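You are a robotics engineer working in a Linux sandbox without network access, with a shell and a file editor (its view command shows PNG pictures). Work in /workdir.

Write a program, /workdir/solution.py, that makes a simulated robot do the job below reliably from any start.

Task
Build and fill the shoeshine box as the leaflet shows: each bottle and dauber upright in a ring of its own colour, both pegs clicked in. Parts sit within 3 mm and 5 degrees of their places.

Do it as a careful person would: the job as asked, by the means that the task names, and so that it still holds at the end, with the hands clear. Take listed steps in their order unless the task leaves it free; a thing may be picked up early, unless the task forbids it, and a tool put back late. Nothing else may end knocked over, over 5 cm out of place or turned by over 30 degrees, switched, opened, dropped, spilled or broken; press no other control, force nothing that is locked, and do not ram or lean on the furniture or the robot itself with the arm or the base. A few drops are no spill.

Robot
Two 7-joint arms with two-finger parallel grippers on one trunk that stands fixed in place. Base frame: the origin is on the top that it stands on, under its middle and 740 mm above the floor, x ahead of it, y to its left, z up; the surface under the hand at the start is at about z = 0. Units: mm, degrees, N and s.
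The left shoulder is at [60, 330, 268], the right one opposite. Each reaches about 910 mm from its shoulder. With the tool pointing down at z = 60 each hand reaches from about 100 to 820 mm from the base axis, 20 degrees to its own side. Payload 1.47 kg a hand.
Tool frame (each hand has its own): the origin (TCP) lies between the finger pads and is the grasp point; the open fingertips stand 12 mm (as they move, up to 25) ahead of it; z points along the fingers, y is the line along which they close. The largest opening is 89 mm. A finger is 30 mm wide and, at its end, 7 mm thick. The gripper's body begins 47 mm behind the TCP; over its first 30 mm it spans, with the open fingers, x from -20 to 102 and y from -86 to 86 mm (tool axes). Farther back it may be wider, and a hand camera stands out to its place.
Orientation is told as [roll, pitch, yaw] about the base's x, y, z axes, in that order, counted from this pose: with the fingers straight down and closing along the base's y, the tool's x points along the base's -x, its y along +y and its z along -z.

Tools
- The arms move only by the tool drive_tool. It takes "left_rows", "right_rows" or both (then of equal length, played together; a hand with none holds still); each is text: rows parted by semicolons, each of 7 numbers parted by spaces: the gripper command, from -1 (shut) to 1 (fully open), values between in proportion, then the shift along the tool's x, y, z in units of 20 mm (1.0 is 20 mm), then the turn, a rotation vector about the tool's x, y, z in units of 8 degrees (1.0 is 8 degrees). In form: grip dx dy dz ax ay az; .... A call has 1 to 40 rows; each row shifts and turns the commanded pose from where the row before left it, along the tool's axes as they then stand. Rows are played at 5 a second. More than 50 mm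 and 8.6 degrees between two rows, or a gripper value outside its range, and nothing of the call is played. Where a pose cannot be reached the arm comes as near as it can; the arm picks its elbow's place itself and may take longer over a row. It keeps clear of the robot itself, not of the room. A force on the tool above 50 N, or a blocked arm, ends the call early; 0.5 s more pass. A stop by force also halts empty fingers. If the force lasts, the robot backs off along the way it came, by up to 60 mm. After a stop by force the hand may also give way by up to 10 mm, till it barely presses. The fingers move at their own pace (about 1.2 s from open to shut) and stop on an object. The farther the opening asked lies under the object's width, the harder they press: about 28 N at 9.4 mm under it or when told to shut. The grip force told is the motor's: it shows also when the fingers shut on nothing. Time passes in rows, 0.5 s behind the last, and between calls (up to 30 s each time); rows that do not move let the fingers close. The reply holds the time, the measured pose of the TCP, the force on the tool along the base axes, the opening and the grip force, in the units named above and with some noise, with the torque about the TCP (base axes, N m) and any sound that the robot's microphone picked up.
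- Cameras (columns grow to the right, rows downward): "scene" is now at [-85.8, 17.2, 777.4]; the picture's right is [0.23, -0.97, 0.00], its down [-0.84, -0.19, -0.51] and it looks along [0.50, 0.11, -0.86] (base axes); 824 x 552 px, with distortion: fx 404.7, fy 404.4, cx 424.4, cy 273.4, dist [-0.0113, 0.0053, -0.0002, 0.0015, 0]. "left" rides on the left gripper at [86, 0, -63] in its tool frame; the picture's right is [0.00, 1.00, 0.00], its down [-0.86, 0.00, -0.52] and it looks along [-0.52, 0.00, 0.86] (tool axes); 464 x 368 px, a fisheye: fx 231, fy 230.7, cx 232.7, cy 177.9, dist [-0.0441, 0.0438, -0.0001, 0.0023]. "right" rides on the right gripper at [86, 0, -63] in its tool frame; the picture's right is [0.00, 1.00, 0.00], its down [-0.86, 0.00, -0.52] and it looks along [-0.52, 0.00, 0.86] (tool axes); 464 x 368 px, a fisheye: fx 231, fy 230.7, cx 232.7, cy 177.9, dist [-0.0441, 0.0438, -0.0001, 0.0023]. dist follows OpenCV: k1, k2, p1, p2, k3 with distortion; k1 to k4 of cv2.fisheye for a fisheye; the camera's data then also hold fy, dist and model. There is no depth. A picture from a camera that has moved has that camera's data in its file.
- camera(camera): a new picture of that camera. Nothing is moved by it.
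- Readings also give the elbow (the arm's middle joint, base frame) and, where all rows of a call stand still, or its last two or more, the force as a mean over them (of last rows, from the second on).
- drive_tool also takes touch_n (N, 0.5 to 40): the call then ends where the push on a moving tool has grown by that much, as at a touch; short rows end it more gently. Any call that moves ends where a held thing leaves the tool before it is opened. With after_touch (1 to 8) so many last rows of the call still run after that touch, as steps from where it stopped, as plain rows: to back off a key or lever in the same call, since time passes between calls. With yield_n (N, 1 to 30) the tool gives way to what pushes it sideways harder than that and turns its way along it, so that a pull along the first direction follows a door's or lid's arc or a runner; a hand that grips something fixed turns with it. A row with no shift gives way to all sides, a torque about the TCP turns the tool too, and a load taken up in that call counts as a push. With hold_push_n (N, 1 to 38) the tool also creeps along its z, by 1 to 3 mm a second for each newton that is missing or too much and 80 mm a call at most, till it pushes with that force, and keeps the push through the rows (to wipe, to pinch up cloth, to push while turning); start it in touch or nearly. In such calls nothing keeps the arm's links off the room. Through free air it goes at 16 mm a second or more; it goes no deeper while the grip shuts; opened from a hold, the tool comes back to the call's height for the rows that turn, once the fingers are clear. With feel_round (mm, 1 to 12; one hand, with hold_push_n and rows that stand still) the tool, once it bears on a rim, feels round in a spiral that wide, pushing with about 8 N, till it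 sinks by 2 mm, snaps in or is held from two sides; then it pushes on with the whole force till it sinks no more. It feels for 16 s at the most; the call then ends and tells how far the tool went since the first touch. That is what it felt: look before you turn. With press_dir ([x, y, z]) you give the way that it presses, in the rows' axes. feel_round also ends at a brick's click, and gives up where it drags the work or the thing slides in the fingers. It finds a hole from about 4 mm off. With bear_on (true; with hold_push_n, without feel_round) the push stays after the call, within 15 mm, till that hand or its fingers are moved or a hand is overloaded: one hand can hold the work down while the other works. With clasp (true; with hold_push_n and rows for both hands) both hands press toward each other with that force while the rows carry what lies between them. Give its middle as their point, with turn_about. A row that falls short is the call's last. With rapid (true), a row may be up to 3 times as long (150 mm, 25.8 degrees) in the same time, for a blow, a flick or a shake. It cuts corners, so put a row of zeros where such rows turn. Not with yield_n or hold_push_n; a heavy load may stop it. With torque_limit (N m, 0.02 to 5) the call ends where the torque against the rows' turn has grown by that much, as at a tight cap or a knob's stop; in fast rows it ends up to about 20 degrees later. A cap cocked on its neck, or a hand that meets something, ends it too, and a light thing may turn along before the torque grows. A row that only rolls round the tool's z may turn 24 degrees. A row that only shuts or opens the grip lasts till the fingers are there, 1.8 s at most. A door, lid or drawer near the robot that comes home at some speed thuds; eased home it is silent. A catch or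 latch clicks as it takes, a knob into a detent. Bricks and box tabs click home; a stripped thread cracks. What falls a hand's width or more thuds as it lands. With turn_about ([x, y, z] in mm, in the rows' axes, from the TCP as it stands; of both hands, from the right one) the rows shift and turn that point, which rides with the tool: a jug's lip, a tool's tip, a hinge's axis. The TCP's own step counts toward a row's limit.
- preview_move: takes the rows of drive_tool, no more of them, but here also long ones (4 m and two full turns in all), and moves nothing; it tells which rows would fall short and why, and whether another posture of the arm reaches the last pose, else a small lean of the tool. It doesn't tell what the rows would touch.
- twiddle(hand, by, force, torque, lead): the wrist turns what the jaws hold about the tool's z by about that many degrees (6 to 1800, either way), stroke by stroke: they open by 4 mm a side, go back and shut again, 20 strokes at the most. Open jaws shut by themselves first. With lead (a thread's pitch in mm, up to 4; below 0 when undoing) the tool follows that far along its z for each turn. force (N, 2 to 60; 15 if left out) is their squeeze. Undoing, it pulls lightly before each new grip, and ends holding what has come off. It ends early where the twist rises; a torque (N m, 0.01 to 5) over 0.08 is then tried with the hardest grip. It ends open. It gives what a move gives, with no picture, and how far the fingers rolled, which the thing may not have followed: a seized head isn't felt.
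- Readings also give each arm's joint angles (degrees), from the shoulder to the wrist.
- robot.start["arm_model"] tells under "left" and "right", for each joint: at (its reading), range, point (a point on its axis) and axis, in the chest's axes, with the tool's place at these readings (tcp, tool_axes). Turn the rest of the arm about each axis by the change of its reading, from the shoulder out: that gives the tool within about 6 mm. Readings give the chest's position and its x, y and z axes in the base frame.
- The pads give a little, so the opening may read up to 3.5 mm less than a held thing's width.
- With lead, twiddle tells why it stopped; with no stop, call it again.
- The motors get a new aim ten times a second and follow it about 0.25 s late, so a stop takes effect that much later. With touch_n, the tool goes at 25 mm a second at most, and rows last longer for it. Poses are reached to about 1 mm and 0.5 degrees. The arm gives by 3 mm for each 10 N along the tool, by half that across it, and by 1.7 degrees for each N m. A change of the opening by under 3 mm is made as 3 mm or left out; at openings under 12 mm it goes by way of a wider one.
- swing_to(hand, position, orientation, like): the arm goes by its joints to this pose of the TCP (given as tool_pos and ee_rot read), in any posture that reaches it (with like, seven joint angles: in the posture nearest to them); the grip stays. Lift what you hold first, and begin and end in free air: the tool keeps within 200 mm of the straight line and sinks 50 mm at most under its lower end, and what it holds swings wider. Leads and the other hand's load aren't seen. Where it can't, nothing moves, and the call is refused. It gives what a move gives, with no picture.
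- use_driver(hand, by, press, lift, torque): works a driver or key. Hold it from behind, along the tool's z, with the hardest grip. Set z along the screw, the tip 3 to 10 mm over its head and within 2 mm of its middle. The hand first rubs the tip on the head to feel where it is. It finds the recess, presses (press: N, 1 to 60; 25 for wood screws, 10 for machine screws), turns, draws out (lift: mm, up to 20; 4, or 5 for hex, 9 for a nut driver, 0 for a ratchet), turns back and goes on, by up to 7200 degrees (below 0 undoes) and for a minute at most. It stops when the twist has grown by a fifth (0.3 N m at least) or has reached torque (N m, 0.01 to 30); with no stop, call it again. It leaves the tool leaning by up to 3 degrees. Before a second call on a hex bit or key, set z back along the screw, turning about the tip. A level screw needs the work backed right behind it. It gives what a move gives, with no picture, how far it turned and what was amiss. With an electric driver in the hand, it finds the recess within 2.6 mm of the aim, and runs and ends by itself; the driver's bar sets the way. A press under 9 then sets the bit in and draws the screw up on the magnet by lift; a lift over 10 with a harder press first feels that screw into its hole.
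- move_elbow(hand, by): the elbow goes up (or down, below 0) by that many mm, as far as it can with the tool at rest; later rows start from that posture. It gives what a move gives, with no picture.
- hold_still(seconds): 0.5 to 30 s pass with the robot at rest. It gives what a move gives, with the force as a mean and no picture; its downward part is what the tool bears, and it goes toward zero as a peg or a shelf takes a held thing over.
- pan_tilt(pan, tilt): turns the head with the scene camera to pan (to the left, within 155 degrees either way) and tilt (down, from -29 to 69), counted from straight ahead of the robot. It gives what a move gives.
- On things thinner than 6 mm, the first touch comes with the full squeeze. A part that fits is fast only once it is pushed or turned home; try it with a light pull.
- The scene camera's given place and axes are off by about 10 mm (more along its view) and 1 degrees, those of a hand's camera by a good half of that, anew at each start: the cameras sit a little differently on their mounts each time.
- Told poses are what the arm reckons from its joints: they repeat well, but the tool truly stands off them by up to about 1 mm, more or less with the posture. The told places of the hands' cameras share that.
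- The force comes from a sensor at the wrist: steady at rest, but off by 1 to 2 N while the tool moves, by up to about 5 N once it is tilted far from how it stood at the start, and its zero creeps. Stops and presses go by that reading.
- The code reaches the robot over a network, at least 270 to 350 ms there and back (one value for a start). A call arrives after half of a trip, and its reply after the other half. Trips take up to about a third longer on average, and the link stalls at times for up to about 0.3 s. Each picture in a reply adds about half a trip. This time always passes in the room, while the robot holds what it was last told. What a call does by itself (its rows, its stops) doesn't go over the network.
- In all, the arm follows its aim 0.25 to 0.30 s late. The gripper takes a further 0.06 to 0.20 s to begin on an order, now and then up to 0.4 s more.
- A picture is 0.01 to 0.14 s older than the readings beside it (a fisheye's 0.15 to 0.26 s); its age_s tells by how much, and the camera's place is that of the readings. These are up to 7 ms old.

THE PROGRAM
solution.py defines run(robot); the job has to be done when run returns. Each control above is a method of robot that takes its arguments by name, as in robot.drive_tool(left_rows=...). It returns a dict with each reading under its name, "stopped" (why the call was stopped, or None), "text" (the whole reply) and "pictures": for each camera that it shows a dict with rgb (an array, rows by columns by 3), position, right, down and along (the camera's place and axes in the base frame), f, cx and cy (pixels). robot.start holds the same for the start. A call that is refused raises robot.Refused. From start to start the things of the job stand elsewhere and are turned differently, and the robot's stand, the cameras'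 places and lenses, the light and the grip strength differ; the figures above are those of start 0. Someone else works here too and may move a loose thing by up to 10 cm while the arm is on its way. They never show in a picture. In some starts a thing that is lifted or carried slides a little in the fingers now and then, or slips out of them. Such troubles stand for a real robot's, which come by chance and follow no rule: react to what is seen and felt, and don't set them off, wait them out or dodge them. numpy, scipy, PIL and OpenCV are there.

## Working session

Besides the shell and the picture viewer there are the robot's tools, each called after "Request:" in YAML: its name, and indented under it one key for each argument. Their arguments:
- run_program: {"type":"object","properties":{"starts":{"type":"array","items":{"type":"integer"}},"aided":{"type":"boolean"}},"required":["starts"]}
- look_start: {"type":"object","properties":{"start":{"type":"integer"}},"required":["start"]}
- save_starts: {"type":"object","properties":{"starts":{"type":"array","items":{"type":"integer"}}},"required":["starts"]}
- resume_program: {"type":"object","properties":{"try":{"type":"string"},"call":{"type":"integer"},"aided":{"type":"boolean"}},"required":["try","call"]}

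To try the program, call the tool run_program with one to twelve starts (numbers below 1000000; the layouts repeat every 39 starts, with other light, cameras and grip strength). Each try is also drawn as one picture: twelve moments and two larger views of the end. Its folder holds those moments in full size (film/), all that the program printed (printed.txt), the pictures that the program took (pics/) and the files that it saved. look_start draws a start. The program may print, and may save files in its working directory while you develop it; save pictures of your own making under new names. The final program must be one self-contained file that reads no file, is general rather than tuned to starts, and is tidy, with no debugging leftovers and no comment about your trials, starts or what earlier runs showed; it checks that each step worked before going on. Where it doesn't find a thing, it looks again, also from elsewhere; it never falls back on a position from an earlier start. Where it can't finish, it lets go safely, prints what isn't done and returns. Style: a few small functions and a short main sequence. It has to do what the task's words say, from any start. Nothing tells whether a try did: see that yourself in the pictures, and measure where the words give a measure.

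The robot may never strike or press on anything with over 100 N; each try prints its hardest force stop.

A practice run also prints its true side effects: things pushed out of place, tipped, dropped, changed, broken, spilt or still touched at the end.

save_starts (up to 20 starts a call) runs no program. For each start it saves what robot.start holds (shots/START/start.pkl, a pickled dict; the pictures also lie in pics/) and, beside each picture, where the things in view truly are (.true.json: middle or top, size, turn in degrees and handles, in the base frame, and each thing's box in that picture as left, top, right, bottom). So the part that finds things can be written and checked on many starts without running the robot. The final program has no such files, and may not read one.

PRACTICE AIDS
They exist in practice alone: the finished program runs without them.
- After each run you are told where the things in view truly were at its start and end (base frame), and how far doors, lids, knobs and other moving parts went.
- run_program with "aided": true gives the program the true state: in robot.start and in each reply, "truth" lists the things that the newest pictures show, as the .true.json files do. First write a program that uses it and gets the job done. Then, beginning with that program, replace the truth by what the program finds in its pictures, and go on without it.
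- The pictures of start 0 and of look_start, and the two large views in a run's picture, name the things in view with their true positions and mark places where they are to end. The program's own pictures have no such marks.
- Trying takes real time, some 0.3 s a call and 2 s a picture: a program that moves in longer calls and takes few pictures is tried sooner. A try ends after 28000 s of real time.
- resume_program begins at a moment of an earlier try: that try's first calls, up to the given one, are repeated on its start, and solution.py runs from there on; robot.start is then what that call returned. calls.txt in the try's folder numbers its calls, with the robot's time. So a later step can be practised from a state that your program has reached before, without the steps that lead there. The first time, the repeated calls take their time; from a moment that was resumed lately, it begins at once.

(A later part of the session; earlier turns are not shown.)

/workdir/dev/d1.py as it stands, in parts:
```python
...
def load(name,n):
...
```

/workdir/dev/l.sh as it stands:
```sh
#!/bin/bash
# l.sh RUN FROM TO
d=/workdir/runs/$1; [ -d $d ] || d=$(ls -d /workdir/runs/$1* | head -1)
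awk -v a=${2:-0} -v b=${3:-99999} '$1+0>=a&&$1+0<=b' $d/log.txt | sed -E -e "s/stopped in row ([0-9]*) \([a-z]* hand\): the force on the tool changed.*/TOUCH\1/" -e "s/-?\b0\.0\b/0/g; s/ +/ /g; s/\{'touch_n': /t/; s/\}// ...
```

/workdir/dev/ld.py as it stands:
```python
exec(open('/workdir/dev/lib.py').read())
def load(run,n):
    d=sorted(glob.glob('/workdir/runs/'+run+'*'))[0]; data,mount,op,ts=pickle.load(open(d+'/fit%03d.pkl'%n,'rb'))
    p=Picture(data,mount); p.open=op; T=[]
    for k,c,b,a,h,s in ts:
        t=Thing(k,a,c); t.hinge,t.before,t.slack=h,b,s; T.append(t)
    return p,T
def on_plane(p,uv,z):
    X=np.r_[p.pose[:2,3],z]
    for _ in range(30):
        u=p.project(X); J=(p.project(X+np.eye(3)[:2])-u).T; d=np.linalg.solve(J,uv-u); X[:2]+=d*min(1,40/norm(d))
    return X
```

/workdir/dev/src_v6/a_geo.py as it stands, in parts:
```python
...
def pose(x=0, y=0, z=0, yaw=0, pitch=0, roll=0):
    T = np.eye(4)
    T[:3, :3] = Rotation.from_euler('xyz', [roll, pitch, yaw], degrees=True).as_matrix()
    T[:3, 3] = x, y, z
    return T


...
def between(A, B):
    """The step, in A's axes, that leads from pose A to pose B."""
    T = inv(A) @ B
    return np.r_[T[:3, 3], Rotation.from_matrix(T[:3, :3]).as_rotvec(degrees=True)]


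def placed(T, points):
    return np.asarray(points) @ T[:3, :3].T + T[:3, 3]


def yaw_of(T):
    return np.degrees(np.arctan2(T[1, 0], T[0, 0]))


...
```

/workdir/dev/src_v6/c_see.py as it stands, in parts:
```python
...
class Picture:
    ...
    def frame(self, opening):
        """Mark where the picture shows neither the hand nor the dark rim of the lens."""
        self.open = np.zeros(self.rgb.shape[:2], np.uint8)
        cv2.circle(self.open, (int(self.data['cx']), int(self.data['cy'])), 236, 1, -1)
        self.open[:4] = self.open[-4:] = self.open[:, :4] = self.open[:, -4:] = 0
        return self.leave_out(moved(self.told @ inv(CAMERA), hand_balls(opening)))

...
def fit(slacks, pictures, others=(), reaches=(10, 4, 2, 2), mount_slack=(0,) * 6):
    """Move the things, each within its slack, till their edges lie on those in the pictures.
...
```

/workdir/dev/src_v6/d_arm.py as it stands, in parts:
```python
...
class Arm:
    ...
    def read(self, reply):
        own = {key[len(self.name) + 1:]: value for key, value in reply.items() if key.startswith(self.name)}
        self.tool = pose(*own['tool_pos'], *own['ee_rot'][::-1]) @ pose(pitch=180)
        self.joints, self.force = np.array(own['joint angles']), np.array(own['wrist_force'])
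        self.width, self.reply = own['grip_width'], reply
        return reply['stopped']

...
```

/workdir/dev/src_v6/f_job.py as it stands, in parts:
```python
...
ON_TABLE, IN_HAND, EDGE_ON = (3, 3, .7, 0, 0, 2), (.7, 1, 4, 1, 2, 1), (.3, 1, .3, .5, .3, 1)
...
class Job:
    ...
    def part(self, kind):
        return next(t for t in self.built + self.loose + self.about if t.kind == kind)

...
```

```bash
cd /workdir && W=190 dev/l.sh 039_start207 606 700
```

```text
610 take right rest [497.1 -301.0 24.0] twist-4 lean-0 w57
 616 fit1 rest [1.4 -0.1 0.7 0 0 0] q0.77 err[2.6 -2.1 0.3] -0.4
 617 r t5 [498.6 -300.3 24.1] F [1.0 0 -0.6] M [-0.02, 0.15, 0] w 72.3 
 617 lower -0.6
 618 fingers 0 -> 56.4 
618 put right rest
 623 fit1 rest [2.0 0.2 0.3 -0.5 1.5 -0.2] q0.49 err[-0.2 10.2 2.9] 0.8
 623 fit1 rest [0.2 0.2 -0.5 -0.7 -0.7 0.2] q0.51 err[0.1 8.1 1.6] 0.4
 623 fit1 rest [1.3 2.9 -0.9 -0.6 0.5 -1.1] q0.27 err[2.8 10.9 6.9] 1.6
 623 fit1 rest [-1.0 1.6 1.4 -0.1 -0.7 -0.8] q0.38 err[2.0 7.4 -3.4] 1.5
 623 fit1 rest [1.6 3.5 4.0 0 1.1 0.3] q0.21 err[2.9 11.2 4.4] 0.1
 623 fit1 rest [-1.3 1.3 -2.6 -0.6 -4.1 -1.3] q0.26 err[2.0 5.9 -1.6] 2.1
 623 fit1 rest [-0.8 0.6 1.8 -0.1 0.5 0] q0.25 err[0.1 10.5 10.0] 0.4
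 623 fit1 rest [1.0 0.8 -4.0 -1.2 -0.3 0.4] q0.41 err[0.3 9.5 -0.2] 0.2
 623 fit1 rest [2.2 1.5 -1.3 -0.3 0.4 -0.7] q0.37 err[1.5 10.0 -5.8] 1.3
 623 fit1 rest [1.5 0.3 3.1 -1.2 3.5 -0.5] q0.24 err[0.1 9.9 -6.1] 1.0
 623 fit1 rest [-0.5 1.3 -0.9 -0.4 -0.3 -0.4] q0.26 err[1.5 7.3 -9.2] 1.1
 623 fit1 rest [-1.1 0.2 -2.8 -0.3 0.7 -0.1] q0.30 err[-0.1 10.0 3.8] 0.6
 623 fit1 rest [0.5 0.7 -0.4 -0.1 0.8 0.4] q0.26 err[0.6 8.6 -12.6] 0.3
 623 fit1 rest [1.1 1.1 0.4 0.1 -0.1 -0.5] q0.22 err[0.5 13.0 2.7] 1.0
 623 fit1 bar [1.3 3.7 0.3 0 0 -0.3] q0.99 err[0.3 -0.1 -1.0] -0.2
 623 fit1 bar [1.3 3.7 0.3 0 0 -0.3] q0.99 err[0.3 -0.1 -1.0] -0.2
 624 r t5 [431.1 56.9 197.3] F [1.2 -0.4 -1.6] M [0.08, 0.19, 0.01] w 54.9 
 625 fit1 rest [0.9 0 -0.7 -0.2 0.3 0.4] q0.50 err[-1.1 12.1 2.4] 0.5
 625 fit1 rest [0.5 -0.7 -0.6 -0.4 0.2 -0.8] q0.45 err[-1.3 11.0 -0.2] 1.6
 625 fit1 rest [1.2 1.1 -2.7 -0.2 0.1 0.3] q0.31 err[-0.1 13.6 6.8] 0.6
 625 fit1 rest [-0.4 0.3 1.0 -0.1 0.3 -2.0] q0.35 err[0.1 10.6 -4.6] 2.8
 625 fit1 rest [0.4 0.1 2.9 -0.6 0.1 -0.4] q0.23 err[-0.8 12.6 3.7] 1.4
 625 fit1 rest [-0.6 -0.1 2.2 0 1.3 -0.9] q0.19 err[-0.7 11.4 -8.7] 1.7
 625 fit1 rest [-0.6 1.1 -2.3 0 1.2 0.2] q0.27 err[-0.3 14.8 10.8] 0.9
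 625 fit1 rest [0.2 -0.4 -5.3 -0.6 -1.4 -0.3] q0.51 err[-1.3 11.4 -0.6] 1.1
 625 fit1 rest [0.8 1.4 -1.8 -0.3 -0.5 -0.8] q0.38 err[0.7 11.5 -6.8] 1.6
 625 fit1 rest [0 0.1 0.3 0.1 1.3 0.5] q0.32 err[-1.1 11.7 -4.5] 0.4
 625 fit1 rest [-1.0 0.8 -2.0 -0.2 -1.6 -0.7] q0.27 err[0.4 9.2 -9.3] 1.5
 625 fit1 rest [-0.5 -0.3 2.7 -0.3 -1.2 -0.3] q0.21 err[-1.2 12.0 -3.5] 1.3
 625 fit1 rest [0.4 0.2 -2.1 -0.3 -0.1 0.1] q0.22 err[-0.7 10.4 -11.9] 0.7
 625 fit1 rest [-0.7 1.1 -0.1 0.1 -1.6 -0.1] q0.18 err[-0.2 14.4 1.5] 1.2
 625 fit2 bar [0.1 -0.4 0 0 0 0.1] q0.85 err[-0.1 -0.1 -1.0] -0.2
 625 fit2 bar [0.1 -0.4 0 0 0 0.1] q0.85 err[-0.1 -0.1 -1.0] -0.2
 626 r t5 [368.6 45.9 195.6] F [1.3 -0.3 -1.5] M [0.07, 0.2, -0.01] w 54.9 
 627 r t4 [369.1 46.5 190.1] F [1.3 -0.6 -0.1] M [0.04, 0.22, 0] w 54.9 TOUCH4
 627 lower 19.2
 628 r t5 [367.8 46.7 190.1] F [1.3 -0.7 -0.2] M [0.08, 0.2, -0.01] w 54.9 TOUCH5
 629 r t5 [367.4 46.7 190.2] F [1.3 -0.7 0.2] M [0.01, 0.21, -0.01] w 54.9 TOUCH6
 630 r t5 [366.5 45.0 190.3] F [1.5 -0.1 -0.7] M [-0.02, 0.16, 0] w 54.9 TOUCH6
 631 r t5 [368.1 44.2 189.2] F [1.5 -0.2 -2.1] M [0.07, 0.15, 0.01] w 54.9 TOUCH6
 632 r t5 [368.7 45.4 189.0] F [0.8 -0.5 0] M [0, 0.21, 0] w 54.9 TOUCH6
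 633 r t5 [369.0 46.6 189.6] F [0.9 -0.4 0.4] M [0.03, 0.17, -0.03] w 54.3 TOUCH5
 634 r t5 [368.0 48.6 189.4] F [0.9 -0.8 -0.1] M [0.02, 0.2, -0.01] w 54.3 TOUCH5
 635 r t5 [366.8 47.3 189.4] F [3.6 -0.2 -2.1] M [0.04, 0.19, 0.08] w 54.3 TOUCH6
 636 r t5 [364.6 45.9 192.4] F [1.6 -0.1 -1.9] M [0.04, 0.24, -0.01] w 54.3 TOUCH5
 637 r t5 [366.9 43.1 189.9] F [1.5 -0.2 -0.6] M [0, 0.22, 0.01] w 54.3 TOUCH6
 638 r t5 [368.5 43.6 189.7] F [1.1 -0.4 -0.4] M [0.03, 0.2, 0] w 54.3 TOUCH5
 639 r t5 [370.0 44.4 189.7] F [1.0 -0.4 0] M [0.04, 0.2, -0.03] w 54.3 TOUCH5
 640 r t5 [370.8 47.1 190.2] F [1.6 -0.4 -1.7] M [0.07, 0.26, -0.02] w 54.3 TOUCH6
 641 r t5 [369.2 46.7 189.6] F [1.3 -0.6 -0.2] M [0.05, 0.21, -0.01] w 54.3 TOUCH5
 642 r t5 [368.7 46.0 189.5] F [0.9 -0.7 -0.4] M [0.04, 0.2, -0.01] w 54.3 TOUCH5
642 insert None [0 0.8 16.6 0 0 0.4]
 649 fit1 rest [0.5 0.2 0.3 1.2 0.2 0] q0.47 err[0 13.5 1.7] 0.8
 649 fit1 rest [-1.4 0.1 -1.9 -1.2 -1.5 0.2] q0.46 err[0 10.9 1.7] 0.4
 649 fit1 rest [-0.5 -0.3 -2.9 -0.6 0.7 -1.2] q0.28 err[-0.3 13.5 7.0] 2.0
 649 fit1 rest [-0.6 -0.1 -1.5 -0.1 -1.6 -0.1] q0.38 err[-0.1 11.2 -1.1] 0.7
 649 fit1 rest [-0.2 -0.8 -1.5 -0.2 -1.3 0.2] q0.22 err[-1.4 15.4 8.4] 0.8
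 649 fit1 rest [-0.6 0 -4.3 -0.2 -2.3 0.1] q0.17 err[0.2 9.9 -1.0] 0.4
 649 fit1 rest [-1.0 -1.0 -6.6 0 1.3 0.4] q0.21 err[-2.0 17.9 14.6] 0.6
 649 fit1 rest [0.9 0.8 1.7 0.1 0.6 0.4] q0.32 err[0.2 13.8 -7.8] 0.4
 649 fit1 rest [0.7 0.6 -3.2 0.1 -0.3 0.5] q0.48 err[0.2 12.7 -5.1] 0.1
 649 fit1 rest [0.5 0.8 1.7 -0.2 3.1 0.2] q0.24 err[0.3 13.8 -6.3] 0.7
 649 fit1 rest [-2.0 1.3 -4.5 -0.4 -3.8 -0.7] q0.35 err[1.6 9.2 -6.0] 1.3
 649 fit1 rest [-0.8 0.4 -1.7 0.1 -0.9 -0.4] q0.21 err[0 14.9 0.7] 1.4
 649 fit1 rest [0.4 -1.9 1.9 -0.2 -0.9 0.2] q0.20 err[-2.5 13.1 -14.6] 0.2
 649 fit1 rest [-1.5 1.4 -1.8 0.1 0.7 0.1] q0.13 err[0.7 16.0 2.6] 1.0
 649 fit1 bar [0 -0.3 0.1 0 0 -0.1] q1.00 err[0.6 -0.1 -1.1] -0.1
 649 fit1 bar [0 -0.3 0.1 0 0 -0.1] q1.00 err[0.6 -0.1 -1.1] -0.1
 650 r t5 [430.8 55.7 196.4] F [1.3 -0.2 -1.5] M [0.06, 0.19, -0.01] w 54.3 
 651 fit1 rest [0.9 -0.6 -0.3 0.1 -0.2 -0.5] q0.44 err[-0.5 14.2 2.6] 1.4
 651 fit1 rest [0.6 -0.6 0.3 -0.8 -0.8 0] q0.38 err[-0.6 13.5 -0.2] 0.9
 651 fit1 rest [0.1 -0.5 -6.0 -0.6 -1.1 0.7] q0.30 err[-1.1 15.2 10.7] 0
 651 fit1 rest [-0.4 -0.8 -1.2 -1.2 0.2 -0.9] q0.34 err[-0.3 12.0 -1.7] 2.0
 651 fit1 rest [0.6 -3.8 -3.9 0.3 -0.7 1.2] q0.23 err[-4.6 16.5 10.3] -0.6
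 651 fit1 rest [0.2 -2.8 4.2 -0.3 1.7 1.0] q0.21 err[-3.1 14.5 -9.3] 0
 651 fit1 rest [0.4 -0.7 2.4 -0.1 -3.2 0.8] q0.15 err[-1.4 16.7 6.9] -0.4
 651 fit1 rest [-0.6 -0.1 -7.2 -0.6 -0.7 0.1] q0.43 err[0 12.8 1.5] 0.7
 651 fit1 rest [-0.6 1.4 -3.0 -0.2 -0.6 -0.2] q0.39 err[1.9 12.2 -5.1] 1.1
 651 fit1 rest [0 -1.0 -1.7 -1.1 4.0 -0.5] q0.37 err[-0.9 13.9 -3.1] 1.3
 651 fit1 rest [-1.0 0.2 -5.9 0.1 -3.6 -1.5] q0.34 err[1.3 10.2 -4.1] 2.5
 651 fit1 rest [-0.2 0 -4.1 -0.4 0.2 -0.7] q0.17 err[-0.1 16.2 2.5] 1.4
 651 fit1 rest [0.2 -1.4 2.5 -1.1 0.7 -0.3] q0.25 err[-1.2 13.9 -15.5] 1.5
 651 fit1 rest [-0.3 -0.4 0.1 0.1 1.0 0.1] q0.12 err[-0.7 16.3 0.3] 0.5
 651 fit2 bar [-0.1 -0.3 -0.2 0 0 0] q0.84 err[0.3 -0.3 -1.0] -0.2
 651 fit2 bar [-0.2 -0.3 -0.2 0 0 0] q0.84 err[0.3 -0.3 -1.0] -0.2
 652 r t5 [367.3 44.0 194.0] F [1.6 -0.4 -1.8] M [0.08, 0.25, -0.01] w 54.3 
 653 r t4 [367.8 44.5 189.7] F [1.8 -0.2 -0.1] M [0.05, 0.28, -0.02] w 54.3 TOUCH4
 653 lower 18.7
 654 r t5 [367.8 45.4 188.9] F [1.7 -0.2 -1.7] M [0.05, 0.23, -0.01] w 54.3 TOUCH6
 655 r t5 [367.4 45.5 188.6] F [3.9 -0.3 -0.7] M [0.08, 0.16, 0.08] w 54.3 TOUCH6
 656 r t5 [365.5 43.0 190.3] F [2.8 0.1 -0.3] M [0.07, 0.16, 0.05] w 54.3 TOUCH6
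 657 r t5 [368.1 42.7 189.3] F [1.1 -0.3 -0.2] M [0.05, 0.18, 0] w 54.3 TOUCH5
 658 r t5 [369.3 43.9 189.5] F [1.1 -0.9 0] M [0.03, 0.24, -0.01] w 54.3 TOUCH6
 659 r t5 [368.2 45.2 189.4] F [1.5 -0.3 -0.2] M [0.04, 0.21, 0.01] w 54.3 TOUCH5
 660 r t5 [367.4 46.2 189.4] F [1.9 0 -0.4] M [0.06, 0.22, -0.02] w 54.3 TOUCH5
 661 r t5 [366.6 46.0 189.4] F [1.1 -0.4 -0.1] M [0.02, 0.14, 0.01] w 54.3 TOUCH6
 662 r t5 [364.7 43.6 190.3] F [1.2 -0.4 -2.3] M [0.07, 0.18, 0] w 54.1 TOUCH5
 663 r t5 [366.3 42.0 189.7] F [1.4 0.1 -1.9] M [0.02, 0.2, 0] w 54.1 TOUCH5
 664 r t5 [367.8 42.0 189.6] F [0.9 -0.6 0] M [0.03, 0.19, 0] w 54.1 TOUCH5
 665 r t5 [369.9 42.4 189.7] F [1.2 0.1 -0.2] M [0.01, 0.17, -0.01] w 54.1 TOUCH5
 666 r t5 [370.2 45.1 189.8] F [1.2 -0.1 -1.1] M [0.03, 0.2, -0.02] w 54.1 TOUCH5
 667 r t5 [369.6 46.3 189.8] F [0.9 -0.6 -0.4] M [0.01, 0.21, 0] w 54.1 TOUCH6
 668 r t5 [367.0 43.9 189.5] F [1.4 -0.6 -0.2] M [0.06, 0.23, 0] w 54.1 TOUCH5
668 insert None [0.2 -0.7 16.6 0.3 -0.1 -0.1]
 675 fit1 rest [0 -0.1 -0.1 -0.2 0.1 -0.1] q0.39 err[-0.6 15.4 1.5] 1.7
 675 fit1 rest [-1.8 -0.5 -3.5 -0.6 -2.1 0.4] q0.43 err[-0.8 12.6 3.0] 1.3
 675 fit1 rest [-0.9 -0.2 -4.8 -0.8 0 1.5] q0.29 err[-1.4 15.9 8.4] 0.1
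 675 fit1 rest [-0.8 -0.3 -1.4 -0.6 -0.1 -0.6] q0.35 err[-0.3 13.4 -2.0] 2.6
 675 fit1 rest [-0.1 -1.2 -1.7 -0.2 2.0 0] q0.22 err[-2.0 17.3 6.8] 1.5
 675 fit1 rest [-0.1 0.5 0.6 -0.9 0.5 -0.1] q0.18 err[0.1 14.9 -6.1] 2.2
 675 fit1 rest [1.9 -4.0 -0.5 0.2 3.6 0.5] q0.24 err[-5.3 19.5 6.3] 0.9
 675 fit1 rest [0.4 -0.3 -0.2 -0.5 -0.1 -0.4] q0.35 err[-0.7 15.7 -6.4] 2.1
 675 fit1 rest [0.1 0.6 -5.0 -0.1 -1.7 0.8] q0.41 err[0.1 14.3 -3.3] 1.0
 675 fit1 rest [0.9 0.1 3.9 0.1 0.5 0.5] q0.28 err[-0.6 16.5 -8.5] 1.1
 675 fit1 rest [-1.2 0.3 -6.5 -1.1 -4.8 0.4] q0.39 err[0.1 11.7 -3.8] 1.4
 675 fit1 rest [-1.2 0 -4.2 0.1 -0.6 -0.1] q0.17 err[-0.8 17.5 2.1] 1.6
 675 fit1 rest [-0.1 -0.9 2.0 -0.6 0.1 1.4] q0.28 err[-1.6 15.2 -15.3] 0.6
 675 fit1 rest [-0.7 1.5 -4.3 0 -2.5 -1.0] q0.10 err[0.5 20.6 4.2] 2.5
 675 fit1 bar [0 0 0.2 0 0 0] q1.00 err[0.3 -0.4 -1.2] -0.2
 675 fit1 bar [0 0 0.2 0 0 0] q1.00 err[0.3 -0.4 -1.2] -0.2
 676 r t5 [430.4 54.5 196.5] F [1.1 -0.1 -1.6] M [0.03, 0.16, -0.01] w 54.1 
 677 fit1 rest [0.7 0.1 -1.4 0.6 -0.6 0.1] q0.43 err[-1.0 15.7 3.4] 1.8
 677 fit1 rest [-0.6 -0.8 -4.6 0.6 -1.5 -0.4] q0.41 err[-1.4 13.1 4.4] 2.3
 677 fit1 rest [-0.5 1.3 -5.1 -0.3 0.4 0.5] q0.30 err[-0.1 16.2 8.9] 1.3
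 677 fit1 rest [-0.6 -0.5 -1.5 -1.0 0 -0.3] q0.32 err[-1.2 13.1 -1.6] 2.4
 677 fit1 rest [1.3 -1.1 -5.8 0.1 0.9 1.0] q0.27 err[-3.2 19.5 10.9] 0.7
 677 fit1 rest [0 -0.5 0.4 -0.8 0.5 0.2] q0.15 err[-1.4 14.3 -5.7] 2.1
 677 fit1 rest [-0.2 -0.4 3.7 -0.2 1.0 1.8] q0.15 err[-2.2 16.5 4.1] -0.3
 677 fit1 rest [0.6 -0.2 -0.4 -1.0 0.1 0.2] q0.40 err[-1.3 15.5 -5.9] 1.6
 677 fit1 rest [0.2 0.4 -5.1 -0.5 -1.5 1.0] q0.43 err[-0.7 14.0 -3.0] 0.9
 677 fit1 rest [0.1 -0.5 2.4 -0.4 0.4 0.1] q0.27 err[-1.5 15.5 -6.6] 1.7
 677 fit1 rest [-1.2 0.5 -6.7 0.7 -4.1 -1.1] q0.34 err[0.5 11.3 -3.5] 3.1
 677 fit1 rest [-0.7 -0.8 -5.1 -0.1 0 0.9] q0.14 err[-2.5 17.6 3.0] 0.8
 677 fit1 rest [0.2 -1.3 1.7 -0.8 -0.3 1.3] q0.23 err[-2.6 14.9 -14.5] 0.8
 677 fit1 rest [-0.1 -0.2 -6.5 0.1 -0.7 2.5] q0.16 err[-2.9 21.1 5.7] -1.2
 677 fit2 bar [0.2 -0.5 -0.4 0 0 0.1] q0.84 err[-0.3 -0.2 -0.8] -0.3
 677 fit2 bar [0.2 -0.5 -0.4 0 0 0.1] q0.84 err[-0.3 -0.2 -0.8] -0.3
 678 r t5 [368.1 44.3 193.7] F [1.0 -0.2 -1.4] M [0.05, 0.15, 0.01] w 54.1 
 679 r t4 [367.8 44.4 189.3] F [0.9 -0.9 -0.3] M [0.07, 0.19, -0.01] w 54.1 TOUCH4
 679 lower 19.6
 680 r t5 [367.0 44.6 189.1] F [1.3 -0.4 -0.5] M [0.02, 0.13, 0] w 54.1 TOUCH6
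 681 r t5 [366.4 43.6 189.7] F [2.6 -0.4 -0.9] M [0.03, 0.11, 0.06] w 54.1 TOUCH6
 682 r t5 [365.0 42.2 190.7] F [0.9 0.1 -0.7] M [0, 0.15, 0] w 54.1 TOUCH5
 683 r t5 [368.0 42.5 188.8] F [1.1 -0.5 -2.0] M [0.1, 0.17, -0.01] w 54.1 TOUCH6
 684 r t5 [368.2 42.8 188.5] F [1.3 0.2 -0.4] M [0.01, 0.17, 0] w 54.1 TOUCH5
 685 r t5 [367.8 44.4 188.6] F [1.0 -0.3 -0.5] M [-0.02, 0.19, -0.01] w 54.1 TOUCH6
 686 r t5 [367.2 45.7 188.6] F [1.3 0.2 -0.5] M [0.04, 0.17, 0] w 54.1 TOUCH5
 687 r t5 [364.8 45.9 190.0] F [1.2 -0.3 -1.8] M [0.07, 0.17, 0] w 54.1 TOUCH5
 688 r t5 [364.4 42.0 189.3] F [0.9 0.2 -0.6] M [0.01, 0.11, 0.01] w 54.1 TOUCH5
 689 r t5 [366.7 41.9 189.1] F [0.6 -0.3 -0.4] M [0.01, 0.16, -0.01] w 54.1 TOUCH5
 690 r t5 [366.7 40.7 189.5] F [0.7 -0.5 -0.2] M [0.05, 0.13, 0.01] w 54.1 TOUCH5
 691 r t5 [369.8 42.1 189.5] F [0.7 -0.6 -0.3] M [0, 0.18, 0.01] w 54.1 TOUCH5
 692 r t5 [369.1 43.7 189.3] F [0.7 -1.3 -0.2] M [0.05, 0.22, 0.01] w 54.1 TOUCH5
 693 r t5 [368.5 45.1 189.5] F [1.3 0.1 -0.1] M [0.04, 0.19, 0] w 54.1 TOUCH5
 694 r t5 [368.1 43.5 188.7] F [1.1 -0.3 -1.3] M [-0.01, 0.15, 0.01] w 54.1 TOUCH6
694 insert None [0.1 0.8 17.0 -0.3 0 -0.3]
695 put FAILED it does not go in
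695 set_down right rest
```

```bash
cd /workdir && W=190 dev/l.sh 039_start210 141 304 | grep -v 'fit[0-9]' | head -70; W=190 dev/l.sh 039_start211 589 602
```

```text
141 search3 board q1.37 [290.0 -538.5 32.1] err[0 1.5 1.1] 0 6s
141 take right board [289.6 -538.4 55.1] twist-48 lean-0 w8
 148 r t5 [289.7 -539.6 53.7] F [-0.2 0.1 -0.2] M [-0.02, -0.03, 0] w 24.4 
 148 lower -0.9
 149 fingers 0 -> 8.1 
149 put right board
 155 r t5 [290.6 -215.6 205.8] F [-0.2 0.2 -0.6] M [-0.03, -0.02, 0.01] w 8.1 
 157 r t5 [260.1 -217.1 121.3] F [-0.1 0.2 -0.8] M [-0.04, -0.01, 0] w 8.1 
 158 r {'hold_push_n': 4 [252.2 -216.5 102.8] F [5.2 -0.1 2.1] M [-0.05, -0.27, -0.05] w 8.1 
 160 r t4 [259.1 -216.6 82.5] F [-0.4 0.2 -0.6] M [-0.03, -0.02, -0.02] w 8.1 TOUCH8
 160 lower 24.5
 161 r {'hold_push_n': 4 [259.9 -216.7 61.8] F [-0.2 0.2 -0.7] M [-0.02, -0.03, 0] w 8.1 
162 insert True [-0.4 0.1 1.6 -0.6 -0.2 0]
 163 fingers 16 -> 16.0 
164 press board 
 165 fingers 0 -> 0 
 171 r t10 [260.4 -216.8 86.4] F [-0.2 0.3 0.5] M [-0.03, -0.02, 0.01] w 0 TOUCH12
 171 lower 19.0
172 take right board [171.5 -450.7 31.2] twist142 lean-30 w50
 179 r t5 [173.6 -455.1 30.9] F [-0.4 0.1 -0.6] M [0.03, -0.04, -0.03] w 66.1 
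 179 lower 0.3
 180 r { [175.4 -458.2 36.3] F [-0.1 0.2 -0.2] M [-0.01, -0.02, -0.01] w 11.2 stopped in row 1 (right hand): the force on the tool passed its limit at 50 N (the readings are from after the s
 180 fingers 0 -> 11.2 stopped in row 1 (right hand): the force on the tool passed its limit at 50 N (the readings are from after the stop); the commanded pose is now the measured one
181 NEWPLACE side board [160.0, -545.0, 4.0] [0, 8.0] -75.0 tools [289.7 710.2 359.8] [175.4 -458.2 36.3]
 181 fingers 66 -> 65.5 
181 take FAILED the fingers missed it
182 review
 189 fingers 89 -> 88.8 
 192 fingers 89 -> 88.8 
 195 fingers 89 -> 88.8 
 198 fingers 89 -> 88.8 
 201 fingers 89 -> 88.8 
 204 fingers 89 -> 88.8 
 208 fingers 89 -> 88.8 
 211 fingers 89 -> 88.8 
 214 fingers 89 -> 88.8 
 217 fingers 89 -> 88.8 
 220 fingers 89 -> 88.8 
 223 fingers 89 -> 88.8 
225 search12 board q2.21 [160.0 -544.6 5.9] err[0 0.4 1.9] tilt88/90 19s
248 search3 board q2.40 [159.7 -543.2 6.3] err[-0.3 1.8 2.3] tilt89/90 6s
248 take right board [174.2 -596.4 26.6] twist-8 lean0 w50
 257 r t5 [175.2 -599.7 23.9] F [-0.1 0.3 -0.1] M [-0.05, -0.01, 0.01] w 65.5 
 257 lower -1.2
 258 fingers 0 -> 50.1 
258 hand_over right board
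265 take left board [360.0 16.3 226.3] twist46 lean-0 w8
 272 l t5 [359.8 16.1 226.7] F [-0.1 0.7 -0.6] M [-0.11, 0.03, -0.04] w 24.1 
 272 lower 0.4
 273 fingers 0 -> 8.1 
 274 fingers 66 -> 66.1 
280 put left board
 286 l t5 [355.3 -184.4 206.4] F [0.4 0 -0.6] M [0.02, 0.06, 0] w 8.1 
 288 l t5 [396.1 -184.5 123.9] F [0.4 0.2 0] M [-0.01, 0.05, 0.01] w 8.1 
 289 l {'hold_push_n': 4 [402.2 -184.4 99.6] F [-4.7 0.7 2.2] M [-0.02, 0.26, 0] w 8.1 
 291 l t4 [396.5 -183.7 92.1] F [0.6 -0.9 -0.8] M [-0.01, 0.05, -0.02] w 8.1 TOUCH5
 291 lower 33.0
 292 l {'hold_push_n': 4 [396.6 -184.2 62.0] F [0.4 -0.3 -0.6] M [0.07, 0.06, 0.01] w 8.1 
293 insert True [-2.6 -1.0 0.8 -0.1 0 0]
 294 fingers 16 -> 16.0 
295 press board 
 296 fingers 0 -> 0 
 303 l t10 [396.1 -212.1 87.2] F [0.9 -0.1 0.2] M [-0.01, 0.09, 0.01] w 0 TOUCH13
 303 lower 19.0
304 take left plate [485.1 129.0 32.0] twist-69 lean0 w16
589 search12 peg q0.80 [672.5 -157.3 10.8] err[1.5 -0.3 0.8] tilt70/80 8s
595 search1 peg q1.61 [670.0 -158.6 13.5] err[-1.0 -1.6 3.5] tilt79/80 1s
595 take right peg [672.9 -172.7 34.8] twist-158 lean15 w18
 601 r { [689.5 -185.6 263.8] F [-0.5 -1.5 4.5] M [-0.08, 0.08, 0.09] w 42.4 stopped in row 4 (right hand): the force on the tool passed its limit at 53 N (the readings are from after the st
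601 take FAILED stopped in row 4 (right hand): the force on the tool passed its limit at 53 N (the readings are from after the stop); the commanded pose is now the measured one
602 review
```

View /workdir/runs/039_start211/film.png

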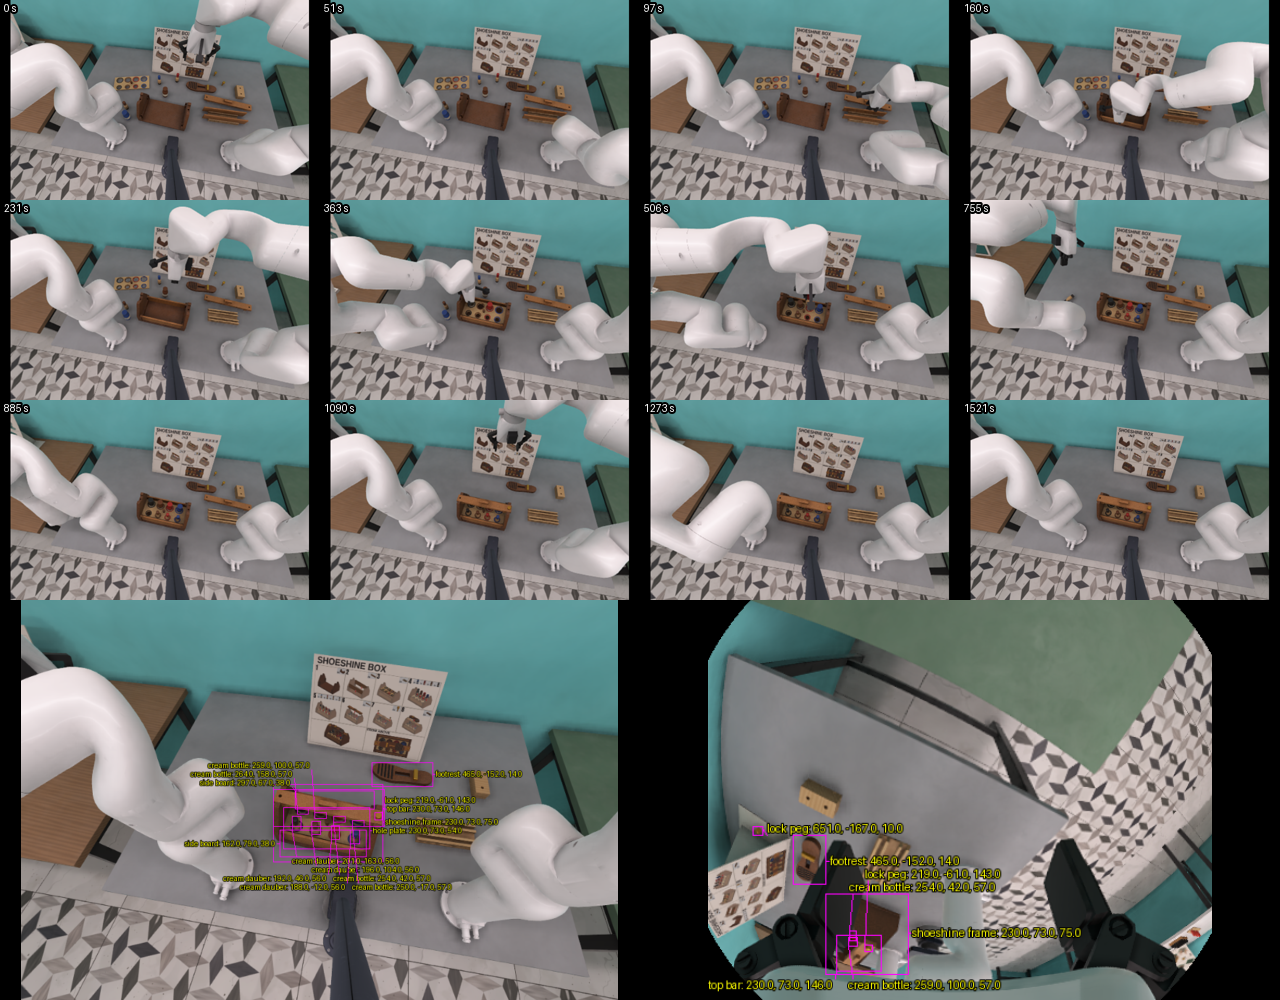

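```bash
cd /workdir && W=190 dev/l.sh 039_start210 172 181; grep NEWPLACE runs/039_start210/log.txt; grep NEWPLACE runs/039_start211/log.txt; cat dev/g.py; python3 dev/g.py 039_start210 178; ls runs/039_start210/pics | sed -n 1,400p | tr '\n' ' ' | cut -c1-900
```

```text
172 take right board [171.5 -450.7 31.2] twist142 lean-30 w50
 178 fit1 board [1.4 -3.6 -0.6 0 0 0] q0.82 err[0.1 -1.2 1.7] tilt87/90
 179 r t5 [173.6 -455.1 30.9] F [-0.4 0.1 -0.6] M [0.03, -0.04, -0.03] w 66.1 
 179 lower 0.3
 180 r { [175.4 -458.2 36.3] F [-0.1 0.2 -0.2] M [-0.01, -0.02, -0.01] w 11.2 stopped in row 1 (right hand): the force on the tool passed its limit at 50 N (the readings are from after the s
 180 fingers 0 -> 11.2 stopped in row 1 (right hand): the force on the tool passed its limit at 50 N (the readings are from after the stop); the commanded pose is now the measured one
181 NEWPLACE side board [160.0, -545.0, 4.0] [0, 8.0] -75.0 tools [289.7 710.2 359.8] [175.4 -458.2 36.3]
 181 fingers 66 -> 65.5 
181 take FAILED the fingers missed it
57 NEWPLACE side board [182.0, -539.0, 4.0] [0.0, 8.0] -83.0 tools [288.7 710.6 359.8] [240.1 -540.4 53.9]
181 NEWPLACE side board [160.0, -545.0, 4.0] [0.0, 8.0] -75.0 tools [289.7 710.2 359.8] [175.4 -458.2 36.3]
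389 NEWPLACE cream dauber [270.0, 455.0, 12.0] [-4.0, 29.0] 55.0 tools [267.1 535.0 304.6] [288.7 -710.7 359.5]
545 NEWPLACE lock peg [671.0, -157.0, 10.0] [-4.0, 25.0] -72.0 tools [289.0 711.2 359.9] [593.2 -250.2 57.8]
603 NEWPLACE lock peg [631.0, -167.0, 10.0] [-5.0, 26.0] -61.0 tools [290.1 710.1 360.4] [698.0 -193.3 289.5]
750 NEWPLACE lock peg [646.0, -167.0, 10.0] [-4.0, 25.0] -48.0 tools [290.6 710.4 359.7] [628.7 -243.3 289.5]
exec(open('/workdir/dev/ld.py').read())
ims=[]
for n in sys.argv[2:]:
    p,T=load(sys.argv[1],int(n)); im=overlay(p,[t for t in T if t.slack],T).copy(); cv2.putText(im,n,(10,30),0,1,(255,255,0),2); ims.append(im if len(sys.argv)<5 else cv2.resize(im,None,fx=.66,fy=.66,interpolation=cv2.INTER_AREA))
save('a',grid(ims,min(len(ims),2 if len(ims)<5 else 3)))
000_left.json 000_left.png 000_right.json 000_right.png 000_scene.json 000_scene.png 016_left.json 016_left.png 020_left.json 020_left.png 023_left.json 023_left.png 027_left.json 027_left.png 031_left.json 031_left.png 035_left.json 035_left.png 040_right.json 040_right.png 043_right.json 043_right.png 047_right.json 047_right.png 051_right.json 051_right.png 055_right.json 055_right.png 058_right.json 058_right.png 067_right.json 067_right.png 081_left.json 081_left.png 085_left.json 085_left.png 088_left.json 088_left.png 092_left.json 092_left.png 096_left.json 096_left.png 099_left.json 099_left.png 104_right.json 104_right.png 108_right.json 108_right.png 111_right.json 111_right.png 114_right.json 114_right.png 118_right.json 118_right.png 122_right.json 122_right.png 130_right.json 130_right.png 139_right.json 139_right.png 148_right.json 148_right.png 157_right.json 157_right.pn
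```

View /workdir/v/a.png

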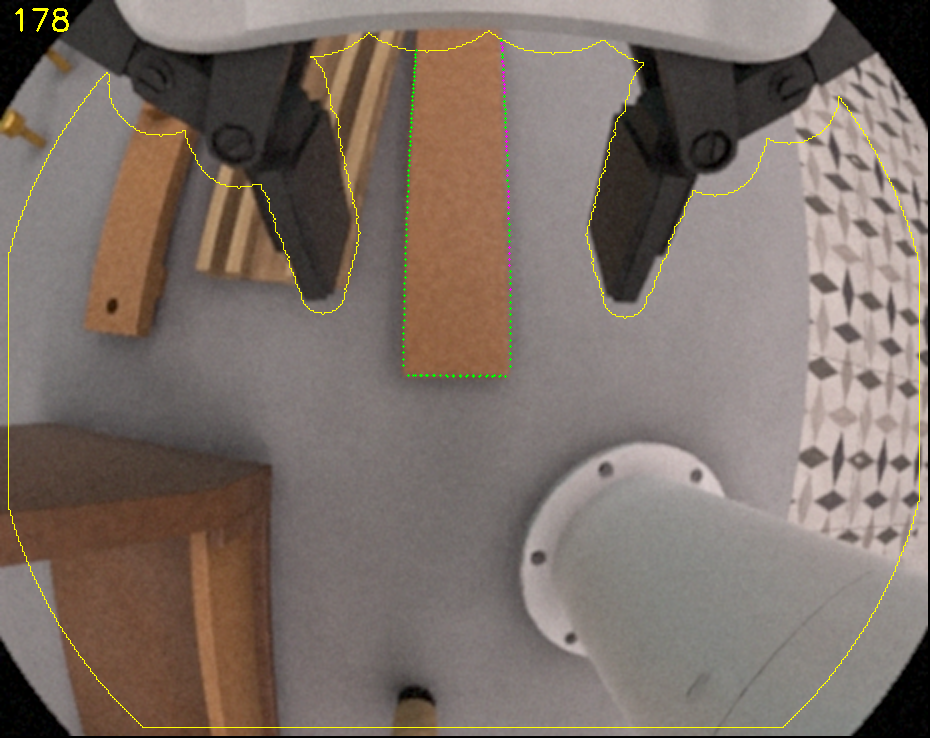

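```bash
cd /workdir && cat dev/d1.py dev/f5.py; python3 - <<'E'
exec(open('/workdir/dev/d1.py').read().split("if __name__")[0])
job=load('039_start211',595)
for t in job.about+job.loose: print(t,t.pose[:3,3].round(1),round(yaw_of(t.pose),1))
L=job.part('leaflet'); print(placed(inv(L.pose),[[671,-157,10],[646,-167,10]]))
E
python3 dev/f5.py '039_start211/search595*'
```

```text
exec(open('/workdir/dev/lib.py').read())
class R:
    pass
def load(name,n):
    b,a,l,arms,*last=pickle.load(open('/workdir/runs/%s/state%03d.pkl'%(name,n),'rb'))
    r=R(); r.start=pickle.load(open('/workdir/shots/0/start.pkl','rb')); job=Job(r)
    def mk(k,c,T,h): t=Thing(k,T,c); t.hinge=h; return t
    job.built,job.about,job.loose=[[mk(*x) for x in g] for g in(b,a,l)]
    for arm,d in zip(job.arms,arms): vars(arm).update(d)
    if last and last[0] is not None: job.last=job.loose[last[0]]
    return job
exec(open('/workdir/dev/lib.py').read())
def load_search(f):
    P,(k,c,T),known,hunches,a,truth=pickle.load(open(glob.glob('/workdir/runs/'+f)[0],'rb'))
    return [Picture(d,m).frame(89).balance() for d,m in P],Thing(k,T,c),[Thing(k,T,c) for k,c,T in known],hunches,a,truth
def crop(p,t,K,n=50,s=4):
    im=overlay(p,[t],K,s)[::-1,::-1]; u=(p.project(t.middle())+.5)*s
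    return cv2.getRectSubPix(np.ascontiguousarray(im),(2*n*s,2*n*s),tuple(u))
if __name__=='__main__':
    ims=[]
    for f in sys.argv[1:]:
        P,t,K,h,a,tr=load_search(f); print(len(P),[(p.pose[:3,3]-t.middle()).round() for p in P])
        ims+=[crop(p,t,K) for p in P[:3]]
    save('a',grid(ims,3))
leaflet [621.4   4.2   0. ] -2.9
block [ 461.  -409.1    0. ] -0.1
rack [ 240.3 -289.5    6. ] 90.0
rack [ 290.7 -289.3    6. ] 90.0
rest [ 464.3 -151.9   -0. ] 88.6
peg [ 682.6 -142.9    9.7] 51.3
[[  57.74 -158.43   10.08]
 [  33.28 -169.69   10.04]]
1 [array([ -47., -188.,  205.])]
```

View /workdir/v/a.png

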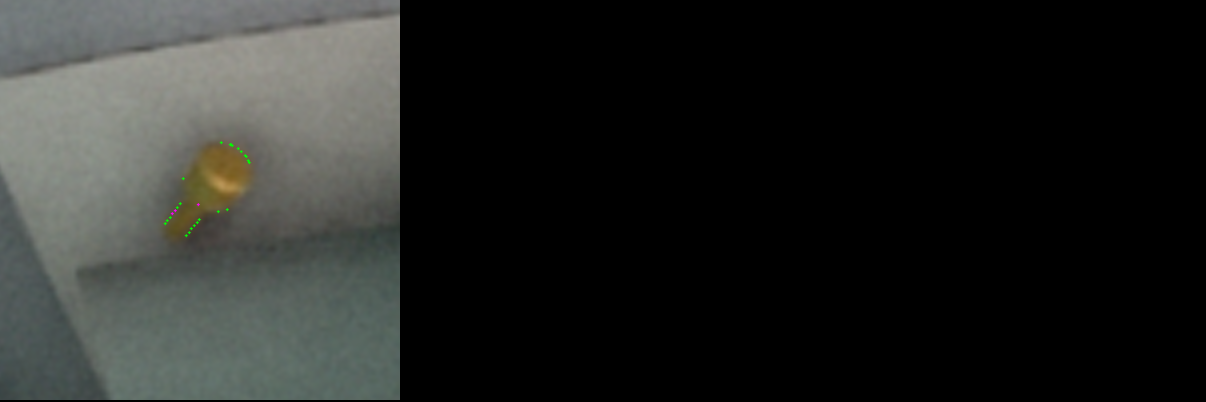

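```bash
cd /workdir && cat dev/ld.py && cat dev/sub.py && cat > /tmp/t1.py <<'E'
exec(open('/workdir/dev/ld.py').read())
for n in (623,625,649,677):
    p,T=load('039_start207',n)
    t=[t for t in T if t.kind=='rest'][0]; O=[x for x in T if x is not t]; p.frame(55)
    T0=t.before if hasattr(t,'before') else t.pose
    out=[]
    for dx in (0,4,-4,8,-8,12,-12,16,-16):
        t.pose=T0@t.hinge@pose(dx)@inv(t.hinge)
        q=fit({t:IN_HAND},[p],O,(10,6,4,3,2))[0]; out.append('%d:%.2f(%.1f)'%(dx,q,between(T0@t.hinge,t.pose@t.hinge)[0]))
    print(n,*out)
E
python3 /tmp/t1.py; python3 dev/g.py 039_start207 616 623
```

```text
exec(open('/workdir/dev/lib.py').read())
def load(run,n):
    d=sorted(glob.glob('/workdir/runs/'+run+'*'))[0]; data,mount,op,ts=pickle.load(open(d+'/fit%03d.pkl'%n,'rb'))
    p=Picture(data,mount); p.open=op; T=[]
    for k,c,b,a,h,s in ts:
        t=Thing(k,a,c); t.hinge,t.before,t.slack=h,b,s; T.append(t)
    return p,T
def on_plane(p,uv,z):
    X=np.r_[p.pose[:2,3],z]
    for _ in range(30):
        u=p.project(X); J=(p.project(X+np.eye(3)[:2])-u).T; d=np.linalg.solve(J,uv-u); X[:2]+=d*min(1,40/norm(d))
    return X
def sub(f,*pairs):
    f='/workdir/'+f; s=open(f).read()
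    for a,b in zip(pairs[::2],pairs[1::2]):
        assert s.count(a)==1,(f,a,s.count(a)); s=s.replace(a,b)
    open(f,'w').write(s)
623 0:0.49(2.0) 4:0.46(5.4) -4:0.52(-6.8) 8:0.41(7.2) -8:0.81(-7.6) 12:0.32(13.0) -12:0.78(-7.9) 16:0.33(14.8) -16:0.68(-9.0)
625 0:0.50(0.9) 4:0.46(4.2) -4:0.55(-5.5) 8:0.42(6.3) -8:0.80(-9.3) 12:0.39(12.2) -12:0.78(-9.6) 16:0.38(14.3) -16:0.73(-10.1)
649 0:0.49(0.5) 4:0.43(3.4) -4:0.50(-3.0) 8:0.39(9.6) -8:0.61(-9.1) 12:0.39(11.8) -12:0.80(-11.8) 16:0.28(16.3) -16:0.77(-12.1)
677 0:0.43(0.7) 4:0.40(3.1) -4:0.48(-4.7) 8:0.39(8.4) -8:0.57(-7.9) 12:0.40(11.5) -12:0.63(-12.3) 16:0.30(16.0) -16:0.73(-14.5)
```

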